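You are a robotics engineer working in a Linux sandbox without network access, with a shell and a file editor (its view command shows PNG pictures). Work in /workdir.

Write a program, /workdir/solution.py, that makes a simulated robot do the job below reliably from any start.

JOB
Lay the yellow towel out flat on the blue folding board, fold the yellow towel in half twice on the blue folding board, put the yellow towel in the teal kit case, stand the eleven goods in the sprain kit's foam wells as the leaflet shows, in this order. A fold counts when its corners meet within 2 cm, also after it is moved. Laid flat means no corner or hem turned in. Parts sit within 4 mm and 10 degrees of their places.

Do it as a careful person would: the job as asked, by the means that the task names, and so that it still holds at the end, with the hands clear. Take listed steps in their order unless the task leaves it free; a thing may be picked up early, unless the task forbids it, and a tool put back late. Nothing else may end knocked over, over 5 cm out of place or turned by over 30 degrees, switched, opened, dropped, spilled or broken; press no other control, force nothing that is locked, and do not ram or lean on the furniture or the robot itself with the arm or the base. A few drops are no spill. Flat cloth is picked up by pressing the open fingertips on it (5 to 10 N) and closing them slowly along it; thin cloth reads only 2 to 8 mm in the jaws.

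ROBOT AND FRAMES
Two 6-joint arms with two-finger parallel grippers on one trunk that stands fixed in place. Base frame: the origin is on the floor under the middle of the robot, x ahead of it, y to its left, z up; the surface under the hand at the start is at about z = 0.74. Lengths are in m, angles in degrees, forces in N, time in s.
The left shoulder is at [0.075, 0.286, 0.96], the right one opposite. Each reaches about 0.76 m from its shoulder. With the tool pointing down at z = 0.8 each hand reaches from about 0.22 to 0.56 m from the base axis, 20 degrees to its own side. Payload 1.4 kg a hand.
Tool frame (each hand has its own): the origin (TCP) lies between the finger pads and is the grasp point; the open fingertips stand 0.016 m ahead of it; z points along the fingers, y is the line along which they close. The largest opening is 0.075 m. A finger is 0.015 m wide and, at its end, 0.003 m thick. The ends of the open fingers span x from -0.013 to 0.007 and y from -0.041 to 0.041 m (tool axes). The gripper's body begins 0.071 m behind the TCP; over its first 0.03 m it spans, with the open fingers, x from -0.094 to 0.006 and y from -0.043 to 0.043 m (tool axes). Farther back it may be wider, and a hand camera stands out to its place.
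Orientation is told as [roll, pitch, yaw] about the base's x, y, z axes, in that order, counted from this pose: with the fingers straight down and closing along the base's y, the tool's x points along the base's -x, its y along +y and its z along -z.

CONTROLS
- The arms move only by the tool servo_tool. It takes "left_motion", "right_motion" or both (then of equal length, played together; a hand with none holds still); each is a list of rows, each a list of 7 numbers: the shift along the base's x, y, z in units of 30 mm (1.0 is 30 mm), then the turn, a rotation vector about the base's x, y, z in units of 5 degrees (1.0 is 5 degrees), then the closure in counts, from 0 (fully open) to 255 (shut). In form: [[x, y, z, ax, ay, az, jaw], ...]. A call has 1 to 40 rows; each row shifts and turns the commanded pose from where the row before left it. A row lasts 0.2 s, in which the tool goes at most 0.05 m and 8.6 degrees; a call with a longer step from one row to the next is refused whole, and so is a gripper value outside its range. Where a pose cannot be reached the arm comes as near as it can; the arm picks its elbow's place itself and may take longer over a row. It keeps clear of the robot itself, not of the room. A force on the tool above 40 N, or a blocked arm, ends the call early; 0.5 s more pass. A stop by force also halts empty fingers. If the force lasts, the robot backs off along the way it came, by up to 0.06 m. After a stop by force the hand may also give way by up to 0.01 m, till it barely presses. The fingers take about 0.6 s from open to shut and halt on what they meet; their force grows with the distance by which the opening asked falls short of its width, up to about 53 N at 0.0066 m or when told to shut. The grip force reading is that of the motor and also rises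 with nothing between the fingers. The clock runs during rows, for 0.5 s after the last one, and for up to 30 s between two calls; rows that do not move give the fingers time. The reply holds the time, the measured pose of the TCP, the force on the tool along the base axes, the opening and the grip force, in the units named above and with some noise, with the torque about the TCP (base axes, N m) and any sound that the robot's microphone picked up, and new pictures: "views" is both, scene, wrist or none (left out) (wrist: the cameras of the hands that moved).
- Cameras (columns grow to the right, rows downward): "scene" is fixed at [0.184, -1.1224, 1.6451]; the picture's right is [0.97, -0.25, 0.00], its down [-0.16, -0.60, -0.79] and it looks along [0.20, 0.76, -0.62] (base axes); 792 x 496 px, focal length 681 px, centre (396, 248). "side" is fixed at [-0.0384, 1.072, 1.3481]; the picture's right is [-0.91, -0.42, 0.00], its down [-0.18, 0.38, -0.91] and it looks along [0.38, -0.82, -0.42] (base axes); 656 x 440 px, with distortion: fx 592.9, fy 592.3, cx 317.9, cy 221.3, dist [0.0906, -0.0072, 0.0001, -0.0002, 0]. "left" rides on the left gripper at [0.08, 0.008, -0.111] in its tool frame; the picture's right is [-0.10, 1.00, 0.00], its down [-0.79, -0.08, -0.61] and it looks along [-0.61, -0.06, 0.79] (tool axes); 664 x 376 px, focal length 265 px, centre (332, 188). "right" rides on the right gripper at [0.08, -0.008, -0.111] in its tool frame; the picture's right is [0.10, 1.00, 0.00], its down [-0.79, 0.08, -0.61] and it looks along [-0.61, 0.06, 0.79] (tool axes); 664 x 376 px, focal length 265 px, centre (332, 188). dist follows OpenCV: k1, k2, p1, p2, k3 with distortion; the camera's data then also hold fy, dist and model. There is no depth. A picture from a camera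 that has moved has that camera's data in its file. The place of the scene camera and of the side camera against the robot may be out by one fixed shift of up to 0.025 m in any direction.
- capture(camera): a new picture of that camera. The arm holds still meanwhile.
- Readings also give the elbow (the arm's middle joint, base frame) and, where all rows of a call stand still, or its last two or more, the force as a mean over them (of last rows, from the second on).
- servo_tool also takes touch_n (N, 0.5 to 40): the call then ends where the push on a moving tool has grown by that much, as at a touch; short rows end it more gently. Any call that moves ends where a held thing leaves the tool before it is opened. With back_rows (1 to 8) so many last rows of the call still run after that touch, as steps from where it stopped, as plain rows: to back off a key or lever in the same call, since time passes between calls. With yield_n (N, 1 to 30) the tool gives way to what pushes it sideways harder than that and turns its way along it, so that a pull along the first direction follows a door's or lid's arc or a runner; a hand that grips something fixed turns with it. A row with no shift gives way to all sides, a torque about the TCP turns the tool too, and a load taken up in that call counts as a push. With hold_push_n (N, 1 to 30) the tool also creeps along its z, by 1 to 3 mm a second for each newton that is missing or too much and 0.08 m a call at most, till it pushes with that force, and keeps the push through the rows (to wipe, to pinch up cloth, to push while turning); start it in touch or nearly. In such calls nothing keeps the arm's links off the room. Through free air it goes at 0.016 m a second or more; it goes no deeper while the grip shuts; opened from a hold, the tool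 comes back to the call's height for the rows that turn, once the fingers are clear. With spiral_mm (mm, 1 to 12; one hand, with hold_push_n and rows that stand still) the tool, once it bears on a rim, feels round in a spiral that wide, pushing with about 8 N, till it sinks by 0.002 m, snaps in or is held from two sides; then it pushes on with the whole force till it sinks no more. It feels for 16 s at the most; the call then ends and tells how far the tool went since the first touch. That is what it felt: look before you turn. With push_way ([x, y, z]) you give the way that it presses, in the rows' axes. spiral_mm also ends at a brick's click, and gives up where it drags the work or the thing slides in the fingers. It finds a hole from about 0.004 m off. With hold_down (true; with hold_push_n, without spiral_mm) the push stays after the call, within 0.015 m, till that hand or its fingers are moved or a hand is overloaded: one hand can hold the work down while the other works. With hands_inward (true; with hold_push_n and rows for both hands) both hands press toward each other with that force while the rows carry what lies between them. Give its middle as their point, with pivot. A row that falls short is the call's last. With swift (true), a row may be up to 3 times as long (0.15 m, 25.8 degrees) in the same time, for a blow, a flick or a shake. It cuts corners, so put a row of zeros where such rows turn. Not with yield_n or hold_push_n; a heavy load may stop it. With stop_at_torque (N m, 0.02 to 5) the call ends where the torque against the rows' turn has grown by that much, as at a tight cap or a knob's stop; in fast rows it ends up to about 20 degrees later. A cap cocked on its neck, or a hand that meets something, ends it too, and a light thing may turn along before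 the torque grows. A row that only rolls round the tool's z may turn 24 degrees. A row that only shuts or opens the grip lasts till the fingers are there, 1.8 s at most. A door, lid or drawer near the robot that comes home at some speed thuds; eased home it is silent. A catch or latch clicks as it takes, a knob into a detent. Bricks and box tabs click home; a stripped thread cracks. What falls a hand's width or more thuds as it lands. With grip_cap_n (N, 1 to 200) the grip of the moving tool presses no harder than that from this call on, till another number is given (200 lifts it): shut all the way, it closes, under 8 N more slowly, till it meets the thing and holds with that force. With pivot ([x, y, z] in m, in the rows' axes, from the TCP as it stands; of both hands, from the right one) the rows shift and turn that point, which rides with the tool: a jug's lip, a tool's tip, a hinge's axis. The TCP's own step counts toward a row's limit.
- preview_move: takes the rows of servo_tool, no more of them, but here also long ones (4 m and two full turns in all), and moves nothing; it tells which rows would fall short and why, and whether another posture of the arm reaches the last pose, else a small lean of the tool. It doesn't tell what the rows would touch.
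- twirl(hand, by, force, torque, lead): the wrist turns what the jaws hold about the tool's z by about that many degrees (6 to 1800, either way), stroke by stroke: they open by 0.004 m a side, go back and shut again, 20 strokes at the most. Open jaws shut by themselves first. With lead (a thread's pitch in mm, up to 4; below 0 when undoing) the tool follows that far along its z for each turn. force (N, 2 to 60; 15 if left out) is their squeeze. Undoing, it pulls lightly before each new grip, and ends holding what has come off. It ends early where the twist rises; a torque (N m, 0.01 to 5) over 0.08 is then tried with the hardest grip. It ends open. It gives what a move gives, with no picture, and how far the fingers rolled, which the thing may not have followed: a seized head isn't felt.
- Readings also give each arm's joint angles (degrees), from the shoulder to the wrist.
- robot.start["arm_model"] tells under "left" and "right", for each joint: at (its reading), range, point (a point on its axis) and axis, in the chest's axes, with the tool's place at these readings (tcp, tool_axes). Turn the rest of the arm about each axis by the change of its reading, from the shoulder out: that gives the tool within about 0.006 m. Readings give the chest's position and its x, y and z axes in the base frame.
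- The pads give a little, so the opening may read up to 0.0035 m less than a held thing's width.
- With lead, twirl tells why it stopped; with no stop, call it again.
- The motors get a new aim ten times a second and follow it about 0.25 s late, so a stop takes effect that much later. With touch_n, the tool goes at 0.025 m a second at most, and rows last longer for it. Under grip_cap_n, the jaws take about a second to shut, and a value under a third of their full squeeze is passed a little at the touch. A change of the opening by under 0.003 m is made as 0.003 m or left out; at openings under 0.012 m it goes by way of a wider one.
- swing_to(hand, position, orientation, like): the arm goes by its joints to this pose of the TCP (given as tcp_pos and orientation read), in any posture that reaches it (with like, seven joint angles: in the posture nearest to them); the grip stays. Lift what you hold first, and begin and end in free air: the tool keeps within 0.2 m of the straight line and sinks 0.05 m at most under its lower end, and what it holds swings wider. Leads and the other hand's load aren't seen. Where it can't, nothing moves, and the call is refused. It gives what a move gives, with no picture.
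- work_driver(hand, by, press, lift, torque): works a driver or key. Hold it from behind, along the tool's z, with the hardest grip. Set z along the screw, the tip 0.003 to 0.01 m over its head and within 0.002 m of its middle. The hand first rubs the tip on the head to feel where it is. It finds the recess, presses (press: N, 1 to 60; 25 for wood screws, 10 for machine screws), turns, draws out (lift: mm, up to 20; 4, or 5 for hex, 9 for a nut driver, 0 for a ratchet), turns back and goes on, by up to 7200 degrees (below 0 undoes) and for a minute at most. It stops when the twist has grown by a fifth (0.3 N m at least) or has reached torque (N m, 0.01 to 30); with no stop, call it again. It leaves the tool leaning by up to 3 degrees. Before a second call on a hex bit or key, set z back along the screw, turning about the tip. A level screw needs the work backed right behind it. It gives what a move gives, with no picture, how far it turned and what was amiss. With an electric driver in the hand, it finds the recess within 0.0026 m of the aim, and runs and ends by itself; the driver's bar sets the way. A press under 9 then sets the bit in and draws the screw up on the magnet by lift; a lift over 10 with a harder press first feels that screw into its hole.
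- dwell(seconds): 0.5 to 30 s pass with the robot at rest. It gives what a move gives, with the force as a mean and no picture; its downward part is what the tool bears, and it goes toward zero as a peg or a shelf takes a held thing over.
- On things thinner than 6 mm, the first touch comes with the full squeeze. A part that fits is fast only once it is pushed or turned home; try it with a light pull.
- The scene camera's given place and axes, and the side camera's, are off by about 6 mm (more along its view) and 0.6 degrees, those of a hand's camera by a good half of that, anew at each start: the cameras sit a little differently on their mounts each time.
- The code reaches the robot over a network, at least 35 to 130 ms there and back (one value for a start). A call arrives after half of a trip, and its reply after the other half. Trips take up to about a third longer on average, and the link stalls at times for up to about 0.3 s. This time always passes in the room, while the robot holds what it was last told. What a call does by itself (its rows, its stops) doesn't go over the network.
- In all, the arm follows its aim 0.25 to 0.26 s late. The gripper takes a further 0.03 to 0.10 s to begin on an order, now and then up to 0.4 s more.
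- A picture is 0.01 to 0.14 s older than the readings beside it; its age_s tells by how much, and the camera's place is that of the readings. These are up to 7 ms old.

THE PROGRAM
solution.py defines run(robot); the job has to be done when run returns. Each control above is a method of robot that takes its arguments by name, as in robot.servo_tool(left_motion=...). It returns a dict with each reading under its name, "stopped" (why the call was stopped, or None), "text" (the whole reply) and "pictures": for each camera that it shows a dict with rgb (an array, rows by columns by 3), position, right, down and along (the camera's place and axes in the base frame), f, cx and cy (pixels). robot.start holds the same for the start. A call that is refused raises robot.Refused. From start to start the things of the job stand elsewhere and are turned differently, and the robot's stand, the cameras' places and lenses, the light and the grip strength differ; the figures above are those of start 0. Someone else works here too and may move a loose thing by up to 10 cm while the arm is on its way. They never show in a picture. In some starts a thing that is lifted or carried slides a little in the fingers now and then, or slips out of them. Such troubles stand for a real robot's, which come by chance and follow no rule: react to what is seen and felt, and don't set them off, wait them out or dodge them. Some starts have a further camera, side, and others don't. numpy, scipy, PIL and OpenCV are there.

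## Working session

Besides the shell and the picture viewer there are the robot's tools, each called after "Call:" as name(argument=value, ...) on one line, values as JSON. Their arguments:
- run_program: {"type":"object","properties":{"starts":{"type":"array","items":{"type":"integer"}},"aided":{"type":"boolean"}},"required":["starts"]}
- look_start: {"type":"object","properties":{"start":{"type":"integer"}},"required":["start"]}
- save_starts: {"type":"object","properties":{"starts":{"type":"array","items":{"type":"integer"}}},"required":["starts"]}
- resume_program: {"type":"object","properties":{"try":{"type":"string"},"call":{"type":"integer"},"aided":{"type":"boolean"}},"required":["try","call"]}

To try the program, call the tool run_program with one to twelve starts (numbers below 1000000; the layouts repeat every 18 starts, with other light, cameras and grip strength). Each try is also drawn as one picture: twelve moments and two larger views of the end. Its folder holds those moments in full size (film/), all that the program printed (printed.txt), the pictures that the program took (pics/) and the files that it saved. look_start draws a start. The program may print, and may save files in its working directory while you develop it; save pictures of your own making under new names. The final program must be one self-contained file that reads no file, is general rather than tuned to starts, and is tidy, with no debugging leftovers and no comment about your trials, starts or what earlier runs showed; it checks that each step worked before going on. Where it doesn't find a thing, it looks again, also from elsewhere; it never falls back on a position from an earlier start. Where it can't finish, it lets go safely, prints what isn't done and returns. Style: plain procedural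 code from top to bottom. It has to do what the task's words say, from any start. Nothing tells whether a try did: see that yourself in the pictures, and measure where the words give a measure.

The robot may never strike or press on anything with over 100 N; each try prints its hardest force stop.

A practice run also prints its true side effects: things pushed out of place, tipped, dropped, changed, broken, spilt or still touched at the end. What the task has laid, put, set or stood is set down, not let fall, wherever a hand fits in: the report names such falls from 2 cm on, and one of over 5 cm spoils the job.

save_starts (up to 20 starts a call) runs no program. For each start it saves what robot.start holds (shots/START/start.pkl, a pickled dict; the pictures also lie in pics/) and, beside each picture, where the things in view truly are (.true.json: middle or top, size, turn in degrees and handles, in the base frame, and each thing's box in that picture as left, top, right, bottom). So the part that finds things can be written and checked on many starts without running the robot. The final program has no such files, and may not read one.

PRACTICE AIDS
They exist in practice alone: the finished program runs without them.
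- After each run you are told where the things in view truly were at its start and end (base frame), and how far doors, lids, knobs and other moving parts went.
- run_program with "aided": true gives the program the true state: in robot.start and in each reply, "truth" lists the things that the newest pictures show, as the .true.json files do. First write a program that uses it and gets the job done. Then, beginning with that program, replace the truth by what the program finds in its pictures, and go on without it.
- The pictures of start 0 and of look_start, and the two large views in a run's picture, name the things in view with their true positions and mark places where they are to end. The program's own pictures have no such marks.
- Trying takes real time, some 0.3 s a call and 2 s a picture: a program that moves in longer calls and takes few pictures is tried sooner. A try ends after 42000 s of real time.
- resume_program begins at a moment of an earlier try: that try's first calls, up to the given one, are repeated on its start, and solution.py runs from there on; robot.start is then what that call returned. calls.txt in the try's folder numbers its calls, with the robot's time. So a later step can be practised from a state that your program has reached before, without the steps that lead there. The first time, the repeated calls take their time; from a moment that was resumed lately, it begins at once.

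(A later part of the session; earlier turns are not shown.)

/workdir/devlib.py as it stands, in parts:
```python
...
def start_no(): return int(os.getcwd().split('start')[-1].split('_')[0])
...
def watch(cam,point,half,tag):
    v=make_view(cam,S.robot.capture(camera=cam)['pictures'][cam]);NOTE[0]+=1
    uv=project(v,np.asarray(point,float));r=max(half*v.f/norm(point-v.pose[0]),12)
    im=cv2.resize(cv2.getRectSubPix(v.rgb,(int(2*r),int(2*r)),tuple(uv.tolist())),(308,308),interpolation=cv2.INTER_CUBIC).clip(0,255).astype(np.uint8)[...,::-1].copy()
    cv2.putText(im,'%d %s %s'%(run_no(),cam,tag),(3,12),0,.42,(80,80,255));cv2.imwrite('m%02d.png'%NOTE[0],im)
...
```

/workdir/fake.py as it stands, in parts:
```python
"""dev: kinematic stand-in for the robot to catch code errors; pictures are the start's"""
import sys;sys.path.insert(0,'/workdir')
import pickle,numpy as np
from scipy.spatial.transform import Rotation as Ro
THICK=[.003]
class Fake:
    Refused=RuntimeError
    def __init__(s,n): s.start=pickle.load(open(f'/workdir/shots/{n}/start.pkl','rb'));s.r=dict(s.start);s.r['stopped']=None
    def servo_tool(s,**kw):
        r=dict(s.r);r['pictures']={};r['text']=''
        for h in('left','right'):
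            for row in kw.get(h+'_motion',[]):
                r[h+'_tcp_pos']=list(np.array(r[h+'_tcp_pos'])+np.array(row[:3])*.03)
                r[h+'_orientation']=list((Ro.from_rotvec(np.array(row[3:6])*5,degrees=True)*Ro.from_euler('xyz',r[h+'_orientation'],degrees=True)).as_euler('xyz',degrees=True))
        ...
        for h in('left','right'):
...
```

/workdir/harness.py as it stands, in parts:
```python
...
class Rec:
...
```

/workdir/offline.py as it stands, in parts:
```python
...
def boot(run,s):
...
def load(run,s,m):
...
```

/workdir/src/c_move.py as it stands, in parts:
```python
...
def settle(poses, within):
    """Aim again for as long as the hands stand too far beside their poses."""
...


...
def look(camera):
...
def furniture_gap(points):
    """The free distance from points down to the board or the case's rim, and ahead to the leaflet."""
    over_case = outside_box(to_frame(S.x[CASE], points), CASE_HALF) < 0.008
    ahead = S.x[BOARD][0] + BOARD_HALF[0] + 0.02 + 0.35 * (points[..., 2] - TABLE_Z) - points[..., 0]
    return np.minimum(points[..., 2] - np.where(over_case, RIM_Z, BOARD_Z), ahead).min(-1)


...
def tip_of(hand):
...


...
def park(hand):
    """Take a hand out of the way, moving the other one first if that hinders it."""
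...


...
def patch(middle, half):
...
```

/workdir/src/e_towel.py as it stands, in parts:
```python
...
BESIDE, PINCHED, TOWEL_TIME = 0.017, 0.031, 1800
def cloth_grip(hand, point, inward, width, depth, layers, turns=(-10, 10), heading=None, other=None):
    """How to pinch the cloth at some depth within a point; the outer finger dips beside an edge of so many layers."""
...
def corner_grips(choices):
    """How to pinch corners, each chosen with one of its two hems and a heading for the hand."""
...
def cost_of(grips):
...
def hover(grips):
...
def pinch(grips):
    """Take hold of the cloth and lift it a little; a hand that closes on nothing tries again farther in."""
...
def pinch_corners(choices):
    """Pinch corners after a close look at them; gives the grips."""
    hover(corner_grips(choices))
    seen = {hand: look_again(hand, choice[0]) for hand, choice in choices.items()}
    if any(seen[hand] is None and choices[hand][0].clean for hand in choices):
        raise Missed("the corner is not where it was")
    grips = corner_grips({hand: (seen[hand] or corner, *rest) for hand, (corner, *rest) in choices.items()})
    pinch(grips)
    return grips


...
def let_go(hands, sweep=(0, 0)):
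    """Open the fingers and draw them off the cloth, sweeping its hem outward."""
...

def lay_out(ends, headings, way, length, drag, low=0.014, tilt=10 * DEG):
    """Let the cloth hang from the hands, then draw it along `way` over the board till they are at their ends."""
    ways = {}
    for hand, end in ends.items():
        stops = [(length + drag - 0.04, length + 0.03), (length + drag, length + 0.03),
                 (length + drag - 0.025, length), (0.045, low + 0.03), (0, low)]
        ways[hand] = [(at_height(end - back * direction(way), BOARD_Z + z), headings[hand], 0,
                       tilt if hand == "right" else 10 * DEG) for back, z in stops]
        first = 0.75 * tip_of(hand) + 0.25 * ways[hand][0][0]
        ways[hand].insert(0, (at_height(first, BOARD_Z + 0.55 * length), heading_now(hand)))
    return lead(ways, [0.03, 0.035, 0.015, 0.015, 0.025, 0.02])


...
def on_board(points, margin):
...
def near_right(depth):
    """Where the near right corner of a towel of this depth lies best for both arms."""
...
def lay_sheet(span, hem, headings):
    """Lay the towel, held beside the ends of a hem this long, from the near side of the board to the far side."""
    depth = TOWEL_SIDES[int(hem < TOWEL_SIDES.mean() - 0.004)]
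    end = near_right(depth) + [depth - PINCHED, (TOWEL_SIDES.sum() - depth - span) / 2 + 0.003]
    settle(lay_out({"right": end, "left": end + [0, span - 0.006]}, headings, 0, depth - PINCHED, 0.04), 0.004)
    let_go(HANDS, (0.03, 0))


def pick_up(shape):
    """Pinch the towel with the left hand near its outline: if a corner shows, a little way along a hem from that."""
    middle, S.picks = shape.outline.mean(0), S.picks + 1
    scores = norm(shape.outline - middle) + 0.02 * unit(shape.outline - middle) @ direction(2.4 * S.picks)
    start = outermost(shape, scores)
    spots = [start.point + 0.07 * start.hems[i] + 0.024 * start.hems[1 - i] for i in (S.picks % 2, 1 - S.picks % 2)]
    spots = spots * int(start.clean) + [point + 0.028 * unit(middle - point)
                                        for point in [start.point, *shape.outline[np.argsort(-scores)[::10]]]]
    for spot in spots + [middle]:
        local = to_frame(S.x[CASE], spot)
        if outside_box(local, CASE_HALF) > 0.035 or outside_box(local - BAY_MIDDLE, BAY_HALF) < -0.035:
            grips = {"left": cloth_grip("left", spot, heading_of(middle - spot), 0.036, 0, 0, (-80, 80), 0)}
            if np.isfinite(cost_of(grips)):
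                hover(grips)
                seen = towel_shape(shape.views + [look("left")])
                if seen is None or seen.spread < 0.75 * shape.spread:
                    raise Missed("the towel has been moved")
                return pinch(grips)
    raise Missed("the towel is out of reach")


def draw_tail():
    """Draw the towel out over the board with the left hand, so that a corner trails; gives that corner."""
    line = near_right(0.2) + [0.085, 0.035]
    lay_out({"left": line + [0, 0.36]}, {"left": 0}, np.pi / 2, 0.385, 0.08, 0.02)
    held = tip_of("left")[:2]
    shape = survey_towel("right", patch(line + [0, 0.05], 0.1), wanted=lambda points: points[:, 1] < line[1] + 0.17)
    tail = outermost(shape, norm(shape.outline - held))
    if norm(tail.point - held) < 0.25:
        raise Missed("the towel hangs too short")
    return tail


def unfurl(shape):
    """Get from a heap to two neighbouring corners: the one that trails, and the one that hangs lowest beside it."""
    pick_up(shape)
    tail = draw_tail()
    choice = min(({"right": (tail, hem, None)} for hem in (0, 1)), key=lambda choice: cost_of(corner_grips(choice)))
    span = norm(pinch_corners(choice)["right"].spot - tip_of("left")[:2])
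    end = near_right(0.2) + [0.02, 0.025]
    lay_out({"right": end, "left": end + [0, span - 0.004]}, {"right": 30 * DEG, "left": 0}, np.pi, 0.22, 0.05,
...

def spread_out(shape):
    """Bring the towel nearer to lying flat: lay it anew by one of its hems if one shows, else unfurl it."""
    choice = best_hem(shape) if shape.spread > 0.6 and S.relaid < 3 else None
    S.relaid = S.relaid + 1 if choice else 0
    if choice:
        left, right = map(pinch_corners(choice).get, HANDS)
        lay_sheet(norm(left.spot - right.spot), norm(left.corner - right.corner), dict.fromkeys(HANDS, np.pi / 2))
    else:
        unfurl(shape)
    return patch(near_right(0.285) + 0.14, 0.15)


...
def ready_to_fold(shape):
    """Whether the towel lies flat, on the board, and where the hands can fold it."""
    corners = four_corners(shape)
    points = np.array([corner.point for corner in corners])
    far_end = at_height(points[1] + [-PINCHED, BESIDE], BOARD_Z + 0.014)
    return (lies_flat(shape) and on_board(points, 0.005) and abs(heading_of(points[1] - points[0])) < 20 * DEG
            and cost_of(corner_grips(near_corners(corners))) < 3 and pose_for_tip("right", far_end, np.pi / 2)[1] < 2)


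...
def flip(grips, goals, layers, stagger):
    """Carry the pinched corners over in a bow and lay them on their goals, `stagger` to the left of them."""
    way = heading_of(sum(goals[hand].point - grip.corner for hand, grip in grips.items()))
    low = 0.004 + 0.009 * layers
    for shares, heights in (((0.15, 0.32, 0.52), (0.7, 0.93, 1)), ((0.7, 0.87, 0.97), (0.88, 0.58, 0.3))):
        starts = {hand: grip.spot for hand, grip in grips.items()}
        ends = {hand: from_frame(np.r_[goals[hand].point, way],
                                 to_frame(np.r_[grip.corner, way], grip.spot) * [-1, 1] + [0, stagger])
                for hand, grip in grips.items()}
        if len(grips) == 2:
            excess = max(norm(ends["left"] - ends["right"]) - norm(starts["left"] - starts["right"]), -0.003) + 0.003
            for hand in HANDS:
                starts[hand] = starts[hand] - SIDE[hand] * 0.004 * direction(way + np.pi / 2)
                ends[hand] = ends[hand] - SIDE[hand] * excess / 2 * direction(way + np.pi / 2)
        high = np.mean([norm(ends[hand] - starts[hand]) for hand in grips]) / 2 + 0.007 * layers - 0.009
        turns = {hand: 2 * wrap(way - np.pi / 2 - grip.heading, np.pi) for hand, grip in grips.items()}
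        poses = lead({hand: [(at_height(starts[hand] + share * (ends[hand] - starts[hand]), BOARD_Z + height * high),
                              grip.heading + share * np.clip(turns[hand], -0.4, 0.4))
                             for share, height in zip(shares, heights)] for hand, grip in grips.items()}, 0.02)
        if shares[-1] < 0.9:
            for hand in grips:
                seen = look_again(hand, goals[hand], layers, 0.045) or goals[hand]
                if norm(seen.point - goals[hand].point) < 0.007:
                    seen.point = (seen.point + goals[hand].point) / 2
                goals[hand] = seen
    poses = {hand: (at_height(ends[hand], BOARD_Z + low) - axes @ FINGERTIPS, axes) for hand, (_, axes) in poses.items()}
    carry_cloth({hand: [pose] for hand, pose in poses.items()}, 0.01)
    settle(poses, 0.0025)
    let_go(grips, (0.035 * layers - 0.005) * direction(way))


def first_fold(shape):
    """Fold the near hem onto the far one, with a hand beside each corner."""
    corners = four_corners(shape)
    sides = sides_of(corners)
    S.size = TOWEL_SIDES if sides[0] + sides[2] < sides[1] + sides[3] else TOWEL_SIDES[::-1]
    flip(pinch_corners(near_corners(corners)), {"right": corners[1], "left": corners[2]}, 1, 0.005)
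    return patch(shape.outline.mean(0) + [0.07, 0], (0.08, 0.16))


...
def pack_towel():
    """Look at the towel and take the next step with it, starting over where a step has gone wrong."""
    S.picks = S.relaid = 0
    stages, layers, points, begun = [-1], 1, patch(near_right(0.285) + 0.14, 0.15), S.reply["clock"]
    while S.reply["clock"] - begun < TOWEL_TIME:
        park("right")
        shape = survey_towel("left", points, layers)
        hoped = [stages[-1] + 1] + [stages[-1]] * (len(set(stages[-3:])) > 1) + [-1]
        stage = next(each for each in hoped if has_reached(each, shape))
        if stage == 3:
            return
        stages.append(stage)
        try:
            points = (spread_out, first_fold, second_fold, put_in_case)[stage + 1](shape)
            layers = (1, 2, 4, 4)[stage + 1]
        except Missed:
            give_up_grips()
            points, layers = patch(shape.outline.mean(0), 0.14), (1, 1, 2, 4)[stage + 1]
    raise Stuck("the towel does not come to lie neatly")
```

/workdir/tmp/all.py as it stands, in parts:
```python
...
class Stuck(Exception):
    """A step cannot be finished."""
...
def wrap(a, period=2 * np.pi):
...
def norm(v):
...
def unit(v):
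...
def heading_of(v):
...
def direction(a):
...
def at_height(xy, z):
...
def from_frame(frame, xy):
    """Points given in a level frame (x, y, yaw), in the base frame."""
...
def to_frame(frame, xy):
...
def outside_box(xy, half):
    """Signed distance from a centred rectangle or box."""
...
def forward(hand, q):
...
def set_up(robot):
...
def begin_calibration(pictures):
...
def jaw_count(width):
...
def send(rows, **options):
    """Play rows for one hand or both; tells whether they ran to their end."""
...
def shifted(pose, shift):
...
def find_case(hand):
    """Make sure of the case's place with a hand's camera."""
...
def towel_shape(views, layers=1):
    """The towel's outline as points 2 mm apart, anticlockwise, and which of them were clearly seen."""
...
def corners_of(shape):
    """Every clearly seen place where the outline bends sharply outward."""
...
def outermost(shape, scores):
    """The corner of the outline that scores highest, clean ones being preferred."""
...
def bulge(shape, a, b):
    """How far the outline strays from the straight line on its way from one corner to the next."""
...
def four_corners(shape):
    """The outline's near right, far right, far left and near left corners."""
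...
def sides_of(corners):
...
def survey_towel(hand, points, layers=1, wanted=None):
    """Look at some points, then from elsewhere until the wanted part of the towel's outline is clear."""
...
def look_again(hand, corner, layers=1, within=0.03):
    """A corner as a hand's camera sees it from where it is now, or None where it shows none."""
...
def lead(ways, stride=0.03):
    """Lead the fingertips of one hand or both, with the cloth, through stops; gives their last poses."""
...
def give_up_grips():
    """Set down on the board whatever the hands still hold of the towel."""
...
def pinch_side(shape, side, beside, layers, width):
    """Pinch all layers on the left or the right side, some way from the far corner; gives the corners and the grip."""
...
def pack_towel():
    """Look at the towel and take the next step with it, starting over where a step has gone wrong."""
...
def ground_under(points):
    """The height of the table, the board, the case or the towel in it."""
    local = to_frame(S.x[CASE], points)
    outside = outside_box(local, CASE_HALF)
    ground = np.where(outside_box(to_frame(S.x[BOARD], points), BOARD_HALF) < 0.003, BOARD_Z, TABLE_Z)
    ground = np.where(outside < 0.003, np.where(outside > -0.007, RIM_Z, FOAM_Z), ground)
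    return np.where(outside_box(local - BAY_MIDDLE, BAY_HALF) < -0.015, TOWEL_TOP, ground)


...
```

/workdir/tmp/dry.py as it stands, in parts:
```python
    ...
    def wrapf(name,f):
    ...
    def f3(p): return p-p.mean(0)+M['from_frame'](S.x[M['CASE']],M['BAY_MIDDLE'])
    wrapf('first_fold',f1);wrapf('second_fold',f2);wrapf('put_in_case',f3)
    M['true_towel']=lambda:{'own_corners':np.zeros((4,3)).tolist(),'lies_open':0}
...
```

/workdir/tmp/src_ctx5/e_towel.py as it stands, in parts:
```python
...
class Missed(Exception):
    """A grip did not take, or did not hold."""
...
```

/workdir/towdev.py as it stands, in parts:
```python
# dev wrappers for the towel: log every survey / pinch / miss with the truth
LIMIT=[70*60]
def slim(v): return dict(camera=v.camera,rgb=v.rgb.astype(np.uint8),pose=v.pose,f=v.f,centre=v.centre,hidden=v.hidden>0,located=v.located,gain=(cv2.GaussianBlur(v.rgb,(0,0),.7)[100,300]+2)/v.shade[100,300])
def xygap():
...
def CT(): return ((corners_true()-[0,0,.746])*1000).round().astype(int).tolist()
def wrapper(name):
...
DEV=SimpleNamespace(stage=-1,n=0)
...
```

```bash
cd /workdir; cp -r src tmp/src_ctx9; python - <<'EOF'
import re
def sub(path,a,b):
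    t=open(path).read();assert t.count(a)==1,(path,a,t.count(a));open(path,'w').write(t.replace(a,b))
E='src/e_towel.py'
sub('src/c_move.py','''    over_case = outside_box(to_frame(S.x[CASE], points), CASE_HALF) < 0.008
''','''    local = to_frame(S.x[CASE], points)
    over_case = (outside_box(local, CASE_HALF) < 0.008) & (outside_box(local - BAY_MIDDLE, BAY_HALF) > -0.006)
''')
sub(E,'''    grips = corner_grips({hand: (seen[hand] or corner, *rest) for hand, (corner, *rest) in choices.items()})
''','''    for hand, (corner, *_) in choices.items():
        if seen[hand]:
            corner.point, corner.hems = seen[hand].point, (seen[hand] if seen[hand].clean else corner).hems
    grips = corner_grips(choices)
''')
sub(E,'''(TOWEL_SIDES.sum() - depth - span) / 2 + 0.003]
    settle(lay_out({"right": end, "left": end + [0, span - 0.006]}, headings, 0, depth - PINCHED, 0.04), 0.004)
''','''(TOWEL_SIDES.sum() - depth - span) / 2 + 0.01]
    settle(lay_out({"right": end, "left": end + [0, span - 0.006]}, headings, 0, depth - PINCHED, 0.04), 0.004)
''')
sub(E,'def lay_out(ends, headings, way, length, drag, low=0.014, tilt=10 * DEG):','def lay_out(ends, headings, way, length, drag, low=0.022, tilt=10 * DEG):')
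sub(E,'(0.045, low + 0.03), (0, low)]','(0.045, low + 0.025), (0, low)]')
t=open(E).read()
a,b=t.index('def pick_up(shape)'),t.index('def spread_out(shape)')
t=t[:a]+'''def pick_up(shape):
    """Pinch the towel with the left hand: a little way along a hem from a corner, or at the very end of a bundle."""
    middle, S.picks = shape.outline.mean(0), S.picks + 1
    away = shape.outline - middle
    scores = norm(away) + 0.02 * unit(away) @ direction(2.4 * S.picks) - 0.4 * S.bundled * away[:, 1]
    start = outermost(shape, scores)
    inset, layers, turn = (0.012, 1, 30) if S.bundled else (0.028, 0, 80)
    spots = [point + inset * unit(middle - point) for point in [start.point, *shape.outline[np.argsort(-scores)[::10]]]]
    if start.clean and not S.bundled:
        spots[:0] = [start.point + 0.07 * start.hems[i] + 0.024 * start.hems[1 - i] for i in np.roll((0, 1), S.picks)]
    S.bundled = False
    for spot in spots + [middle]:
        local = to_frame(S.x[CASE], spot)
        if outside_box(local, CASE_HALF) > 0.035 or outside_box(local - BAY_MIDDLE, BAY_HALF) < -0.035:
            grips = {"left": cloth_grip("left", spot, heading_of(middle - spot), 0.037, 0, layers, (-turn, turn), 0)}
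            if np.isfinite(cost_of(grips)):
                hover(grips)
                seen = towel_shape(shape.views + [look("left")])
                if seen is None or seen.spread < 0.75 * shape.spread:
                    raise Missed("the towel has been moved")
                return pinch(grips)
    raise Missed("the towel is out of reach")


def draw_tail():
    """Draw the towel out over the board with the left hand so that a corner trails; gives a choice for pinching that."""
    line, length, height = near_right(0.2) + [0.085, 0.035], 0.335, 0.385
    for _ in range(2):
        park("right")
        lay_out({"left": line + [0, length]}, {"left": 0}, np.pi / 2, height, 0.06)
        held = tip_of("left")[:2]
        shape = survey_towel("right", patch(line + [0, 0.04], 0.1), wanted=lambda points: points[:, 1] < line[1] + 0.14)
        tail = outermost(shape, norm(shape.outline - held))
        length = norm(tail.point - held) - 0.015
        height, S.bundled = length + 0.035, length < 0.235
        if S.bundled:
            raise Missed("the towel hangs too short")
        choice = min(({"right": (tail, hem, None)} for hem in (0, 1)), key=lambda each: cost_of(corner_grips(each)))
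        if cost_of(corner_grips(choice)) < 3:
            break
    return choice


def unfurl(shape):
    """Get from a heap to two neighbouring corners: the one that trails, and the one that hangs lowest beside it."""
    pick_up(shape)
    span = norm(pinch_corners(draw_tail())["right"].spot - tip_of("left")[:2])
    end = near_right(0.2) + [0.02, 0.025]
    lay_out({"right": end, "left": end + [0, span - 0.004]}, {"right": 30 * DEG, "left": 0}, np.pi, 0.22, 0.05,
            0.016, 35 * DEG)
    let_go(["left"])
    shape = survey_towel("left", patch(end + [0.17, span / 2], 0.12), wanted=lambda points: points[:, 0] > end[0] + 0.1)
    apex = outermost(shape, shape.outline[:, 0])
    grip = pinch_corners({"left": (apex, 1, heading_of(apex.hems[1]) + np.pi)})["left"]
    span = np.clip(norm(grip.spot - tip_of("right")[:2]), *TOWEL_SIDES - 0.05)
    lay_sheet(span, span + 0.035, {"right": 10 * DEG, "left": 90 * DEG})


def hems_of(shape):
    """The pairs of corners with a hem between them, and their flaws; of a well spread towel also the rough sides."""
    corners = [corner for corner in corners_of(shape) if corner.clean]
    hems = [(a, b, 0) for a, b in zip(corners, corners[1:] + corners[:1])
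            if TOWEL_SIDES[0] - 0.035 < norm(a.point - b.point) < TOWEL_SIDES[1] + 0.012 and bulge(shape, a, b) < 0.025]
    for i in range(4 * int(shape.spread > 0.7)):
        ends = [four_corners(shape)[j] for j in (i - 1, i)]
        side, flaws = ends[1].point - ends[0].point, bulge(shape, *ends) / 0.02 + sum(not end.clean for end in ends)
        for end, along, hem in zip(ends, (unit(side), -unit(side)), (0, 1)):
            if not end.clean:
                end.point = end.point + along * np.clip(0.6 * (norm(side) - 0.23), 0, 0.035)
                end.hems[hem] = along
        if 0.19 < norm(side) < TOWEL_SIDES[1] + 0.02 and flaws < 4:
            hems.append((*ends, 2 + flaws))
    return hems


def best_hem(shape):
    """The hem that the hands can best take, as a choice of corner for each hand."""
    best, choice = np.inf, None
    for a, b, flaws in hems_of(shape):
        for pair in ({"left": (a, 0), "right": (b, 1)}, {"left": (b, 1), "right": (a, 0)}):
            way = heading_of(pair["left"][0].point - pair["right"][0].point)
            if abs(wrap(way - np.pi / 2)) < 105 * DEG:
                pair = {hand: (*pair[hand], way) for hand in HANDS}
                cost = cost_of(corner_grips(pair)) + wrap(way - np.pi / 2) ** 2 + flaws
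                if cost < best:
                    best, choice = cost, pair
    return choice


'''+t[b:]
open(E,'w').write(t)
sub(E,'shape.spread > 0.6 and S.relaid < 3','shape.spread > 0.6 and S.relaid < 4')
sub(E,'on_board(points, 0.005)','on_board(points, 0.007)')
sub(E,'''((0.15, 0.32, 0.52), (0.7, 0.93, 1))''','''((0.15, 0.32, 0.52), (0.55, 0.85, 1))''')
sub(E,'''                seen = look_again(hand, goals[hand], layers, 0.045) or goals[hand]
                if norm(seen.point - goals[hand].point) < 0.007:
                    seen.point = (seen.point + goals[hand].point) / 2
                goals[hand] = seen
''','''                seen = look_again(hand, goals[hand], layers, 0.035) or goals[hand]
                shift = to_frame(np.r_[goals[hand].point, way], seen.point) * [1, hand == "left"]
                goals[hand].point = from_frame(np.r_[goals[hand].point, way], shift * (0.5 if norm(shift) < 0.007 else 1))
''')
sub(E,'''"left": corners[2]}, 1, 0.005)''','''"left": corners[2]}, 1, 0.009)''')
sub(E,'S.picks = S.relaid = 0','S.picks, S.relaid, S.bundled = 0, 0, False')
EOF
cat > tmp/h1.py <<'EOF'
exec(open('/workdir/offline.py').read())
import time
for s,ms in ((3,(6,7)),(6,(4,7,10)),(10,(12,))):
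    boot('021',s)
    for m in ms:
        d=load('021',s,m);sh=d.shape;t=time.time()
        H=hems_of(sh);c=best_hem(sh)
        print(s,m,'%.2f'%sh.spread,[(a.point.round(2).tolist(),b.point.round(2).tolist(),round(f,1)) for a,b,f in H],'\n   ->',c and {h:(v[0].point,v[0].clean) for h,v in c.items()},c and cost_of(corner_grips(c)),'%.1f'%(time.time()-t))
EOF
python tmp/h1.py
```

```text
3 6 0.86 [([0.54, 0.43], [0.24, 0.42], 0), ([0.24, 0.42], [0.3, 0.15], 0), ([0.24, 0.42], [0.3, 0.15], np.float64(2.7)), ([0.3, 0.15], [0.54, 0.17], np.float64(5.1)), ([0.55, 0.19], [0.54, 0.43], np.float64(3.6)), ([0.54, 0.43], [0.24, 0.42], np.float64(2.2))] 
   -> {'left': (array([0.243, 0.424]), np.True_), 'right': (array([0.301, 0.15 ]), np.True_)} 0.041830175823345486 0.2
3 7 1.00 [([0.25, 0.15], [0.54, 0.17], 0), ([0.54, 0.17], [0.54, 0.44], 0), ([0.54, 0.44], [0.28, 0.44], 0), ([0.28, 0.44], [0.25, 0.15], np.float64(3.3)), ([0.25, 0.15], [0.54, 0.17], np.float64(2.2)), ([0.54, 0.17], [0.54, 0.44], np.float64(2.2)), ([0.54, 0.44], [0.28, 0.44], np.float64(2.4))] 
   -> {'left': (array([0.278, 0.442]), np.True_), 'right': (array([0.247, 0.153]), np.True_)} 0.024609133063516045 0.3
6 4 0.78 [([0.59, 0.36], [0.3, 0.37], 0), ([0.3, 0.37], [0.3, 0.17], np.float64(2.1)), ([0.3, 0.17], [0.56, 0.13], np.float64(3.6)), ([0.6, 0.13], [0.59, 0.36], np.float64(3.5)), ([0.59, 0.36], [0.3, 0.37], np.float64(2.4))] 
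   -> {'left': (array([0.298, 0.37 ]), np.True_), 'right': (array([0.302, 0.175]), np.True_)} 0.234576416591725 0.2
6 7 0.82 [([0.59, 0.37], [0.29, 0.35], 0), ([0.29, 0.35], [0.37, 0.11], np.float64(3.7)), ([0.6, 0.13], [0.59, 0.37], np.float64(3.2)), ([0.59, 0.37], [0.29, 0.35], np.float64(2.2))] 
   -> {'left': (array([0.292, 0.351]), np.True_), 'right': (array([0.374, 0.114]), np.False_)} 0.06482811176729818 0.2
6 10 0.97 [([0.6, 0.11], [0.58, 0.38], 0), ([0.58, 0.38], [0.29, 0.37], 0), ([0.29, 0.37], [0.32, 0.12], np.float64(3.3)), ([0.35, 0.1], [0.6, 0.11], np.float64(3.3)), ([0.6, 0.11], [0.58, 0.38], np.float64(2.5)), ([0.58, 0.38], [0.29, 0.37], np.float64(2.2))] 
   -> {'left': (array([0.289, 0.366]), np.True_), 'right': (array([0.315, 0.12 ]), np.False_)} 0.03987060614426008 0.2
10 12 0.72 [([0.58, 0.43], [0.28, 0.4], 0), ([0.34, 0.25], [0.57, 0.18], np.float64(4.4)), ([0.6, 0.19], [0.58, 0.43], np.float64(3.2)), ([0.58, 0.43], [0.28, 0.4], np.float64(2.2))] 
   -> None None 0.1
```

```bash
cd /workdir; cat > carrydev.py <<'EOF'
# dev: carry experiments. V2 = drag by the crease into the bay, V1 = carry by the hems back to the board
DEV.slide=None
@wrapper('work_jaws')
def _(old,widths,**options):
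    g=DEV.slide
    if g is None or 'hold_push_n' not in options: return old(widths,**options)
    w=np.asarray(widths['left']);along=(w[0]-np.maximum(np.r_[w[1:],0],.013))/2;steps=np.diff(np.r_[0,along])[:,None]*g.inward
    done=send({'left':np.c_[steps/.03,np.zeros((len(w),3)),[jaw_count(x) for x in w]]},**options)
    S.aim['left']=shifted(S.aim['left'],steps.sum(0)) if done else forward('left',S.q['left']);S.jaw['left']=0;S.doubt['left'][:,0,0]+=(2*DEG)**2
    return done
def pinch_crease(shape,pin):
    width=.058
    for close_look in (True,False):
        corners=four_corners(shape);far,near=corners[1].point,corners[0].point
        way=heading_of(corners[2].point+corners[3].point-far-near);middle=shape.outline.mean(0)
        local=to_frame(np.r_[middle,way],shape.outline);edge=local[np.abs(local[:,1])<.012,0].min()
        grip=cloth_grip('left',middle+edge*direction(way),way,width,width/2-.005,4)
        if close_look:
            hover({'left':grip});shape=towel_shape(shape.views+[look('left')],4)
    DEV.slide=grip if pin else None
    try: pinch({'left':grip})
    finally: DEV.slide=None
    return np.r_[middle,way-np.pi/2],grip
def drag(shape,pin):
    first,grip=pinch_crease(shape,pin);P('lift',CT(),'tip-spot',((grip.tip[:2]-grip.spot)*1000).round())
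    watch('scene',tip_of('left'),.13,'lift')
    spot=to_frame(first,grip.spot)-[0,.012]
    bay=np.r_[from_frame(S.x[CASE],BAY_MIDDLE),S.x[CASE][2]]
    def go(stops,stride): lead({'left':[(at_height(from_frame(bay,spot+[0,back]),BOARD_Z+z),grip.heading+bay[2]-first[2],0.0) for back,z in stops]},stride)
    go([(.2,.045),(.13,.06)],.02);watch('scene',tip_of('left'),.13,'rim');P('rim',CT())
    go([(.07,.055),(.02,.04),(0,.028)],.015);watch('scene',tip_of('left'),.13,'in');P('in',CT())
    let_go(['left'],-.015*direction(bay[2]+np.pi/2))
def carry_hem(shape,goal,low):
    corners,grip=pinch_side(shape,1,0.035,4,0.058);P('lift',CT())
    depth,length=sides_of(corners).reshape(2,2).mean(0);hang=length-.02
    first=np.r_[corners[2].point,heading_of(corners[2].point-corners[3].point)]
    def lead_in(frame,stops,stride):
        lead({'left':[(at_height(from_frame(frame,to_frame(first,grip.tip)-[0,right]),BOARD_Z+z),grip.heading+frame[2]-first[2],share*grip.roll) for right,z,share in stops]},stride)
    lead_in(first,[(0.3*hang,0.7*hang,0.5),(0.7*hang,hang+0.01,0),(0.8*hang,hang+0.05,0)],0.02)
    lead_in(goal,[(hang+0.015,hang+0.05,0),(hang+0.015,hang+0.015,0),(hang-0.025,hang-0.02,0),(0.3*hang,0.5*hang,0.5),(0.01,low+.015,1),(0,low,1)],[.025]+[0.015]*5)
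    watch('scene',tip_of('left'),.13,'hem');P('in',CT())
    let_go(['left'],0.025*direction(goal[2]+np.pi/2))
def put_in_case(shape):
    find_case('right');park('right');c=four_corners(shape);home=np.r_[S.x[BOARD][:2]+[.08,.1],0.0]
    for k in range(9):
        try:
            P('TRY',k)
            if to_frame(S.x[BOARD],shape.outline.mean(0))[1]>-.2:
                pin=(start_no()+k//2)%3>0;P('V2 pin',pin);points=patch(from_frame(S.x[CASE],BAY_MIDDLE),.1);drag(shape,pin)
            else:
                P('V1');points=patch(home[:2]-.07,.1);carry_hem(shape,home,.036)
        except Missed:
            give_up_grips();points=patch(shape.outline.mean(0),.12)
        shape=survey_towel('left',points,4)
        if xygap()[5]>55: break
    raise Stuck('trials over')
EOF
sed -i 's/LIMIT=\[70\*60\]/LIMIT=[88*60]/' towdev.py
cat > solution.py <<'EOF'
import sys,os;sys.path.insert(0,'/workdir')
for f in ('lib','devlib','towdev','carrydev'): exec(open('/workdir/%s.py'%f).read())
def run(robot):
    robot=Rec(robot);set_up(robot);begin_calibration(robot.start['pictures'])
    try: pack_towel();P('DONE')
    except Exception: P(traceback.format_exc()[-500:])
EOF
python - <<'EOF'
t=open('/workdir/tmp/dry.py').read()
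t=t.replace("wrapf('put_in_case',f3)","""M['watch']=lambda *a:0
    for nm,ff in (('drag',f3),('carry_hem',lambda p:p-p.mean(0)+S.x[:2]+[.01,.03])):
        def mk(old,ff):
            def new(*a): r=old(*a);G['poly']=ff(G['poly'].copy());return r
            return new
        if nm in M: M[nm]=mk(M[nm],ff)
    if 'drag' not in M: wrapf('put_in_case',f3)""")
open('/workdir/tmp/dry.py','w').write(t)
EOF
(python tmp/dry.py 0 2 4 6 8 10 & python tmp/dry.py 1 3 5 7 9 11; wait) 2>&1 | cut -c1-420
```

```text
1 457 14 [L1 t7 [tail t9 [apex t8 [L1 t9t6 [L1 t9t6 [L2 t16 [L4 t13 [bay t13 [L4 t13 [bay t13 [L4 t13 [bay t13 [L4 t13 [bay t13 [L4 t13 [bay 
3 457 14 [L1 t7 [tail t30 [apex t9 [L1 t18t8 [L1 t16t8 [L2 t10 [L4 t13 [bay t11 [L4 t13 [bay t11 [L4 t13 [bay t11 [L4 t13 [bay t11 [L4 t13 [bay 
5 466 14 [L1 t7 [tail t9 [apex t8 [L1 t9t8 [L1 t9t8 [L2 t23 [L4 t13 [bay t13 [L4 t13 [bay t13 [L4 t13 [bay t13 [L4 t13 [bay t13 [L4 t13 [bay 
7 464 14 [L1 t7 [tail t30 [apex t8 [L1 t20t8 [L1 t16t6 [L2 t10 [L4 t13 [bay t13 [L4 t13 [bay t13 [L4 t13 [bay t13 [L4 t13 [bay t13 [L4 t13 [bay 
9 473 14 [L1 t7 [tail t23 [apex t9 [L1 t11t11 [L1 t11t6 [L2 t16 [L4 t13 [bay t13 [L4 t13 [bay t13 [L4 t13 [bay t13 [L4 t13 [bay t13 [L4 t13 [bay 
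11 447 12 [L1 t7 [tail t20 [apex t9 [L1 t9t8 [L1 t9t8 [L2 t10 [L4 t13 [bay t11 [L4 t13 [bay t11 [L4 t13 [bay t11 [L4 t13 [bay t11 [L4 t13 [bay 
0 461 14 [L1 t7 [tail t9 [apex t9 [L1 t9t9 [L1 t9t9 [L2 t21 [L4 t13 [bay t18 [L4 t13 [bay t18 [L4 t13 [bay t18 [L4 t13 [bay t18 [L4 t13 [bay 
2 453 15 [L1 t7 [tail t33 [apex t9 [L1 t25t9 [L1 t20t9 [L2 t10 [L4 t13 [bay t13 [L4 t13 [bay t13 [L4 t13 [bay t13 [L4 t13 [bay t13 [L4 t13 [bay 
4 464 14 [L1 t7 [tail t9 [apex t8 [L1 t9t9 [L1 t9t9 [L2 t10 [L4 t13 [bay t13 [L4 t13 [bay t13 [L4 t13 [bay t13 [L4 t13 [bay t13 [L4 t13 [bay 
6 465 13 [L1 t7 [tail t25 [apex t9 [L1 t16t9 [L1 t11t9 [L2 t12 [L4 t13 [bay t13 [L4 t13 [bay t13 [L4 t13 [bay t13 [L4 t13 [bay t13 [L4 t13 [bay 
8 466 14 [L1 t7 [tail t9 [apex t9 [L1 t9t9 [L1 t9t9 [L2 t10 [L4 t13 [bay t12 [L4 t13 [bay t12 [L4 t13 [bay t12 [L4 t13 [bay t12 [L4 t13 [bay 
10 461 14 [L1 t7 [tail t33 [apex t9 [L1 t28t9 [L1 t20t9 [L2 t10 [L4 t13 [bay t13 [L4 t13 [bay t13 [L4 t13 [bay t13 [L4 t13 [bay t13 [L4 t13 [bay 
```

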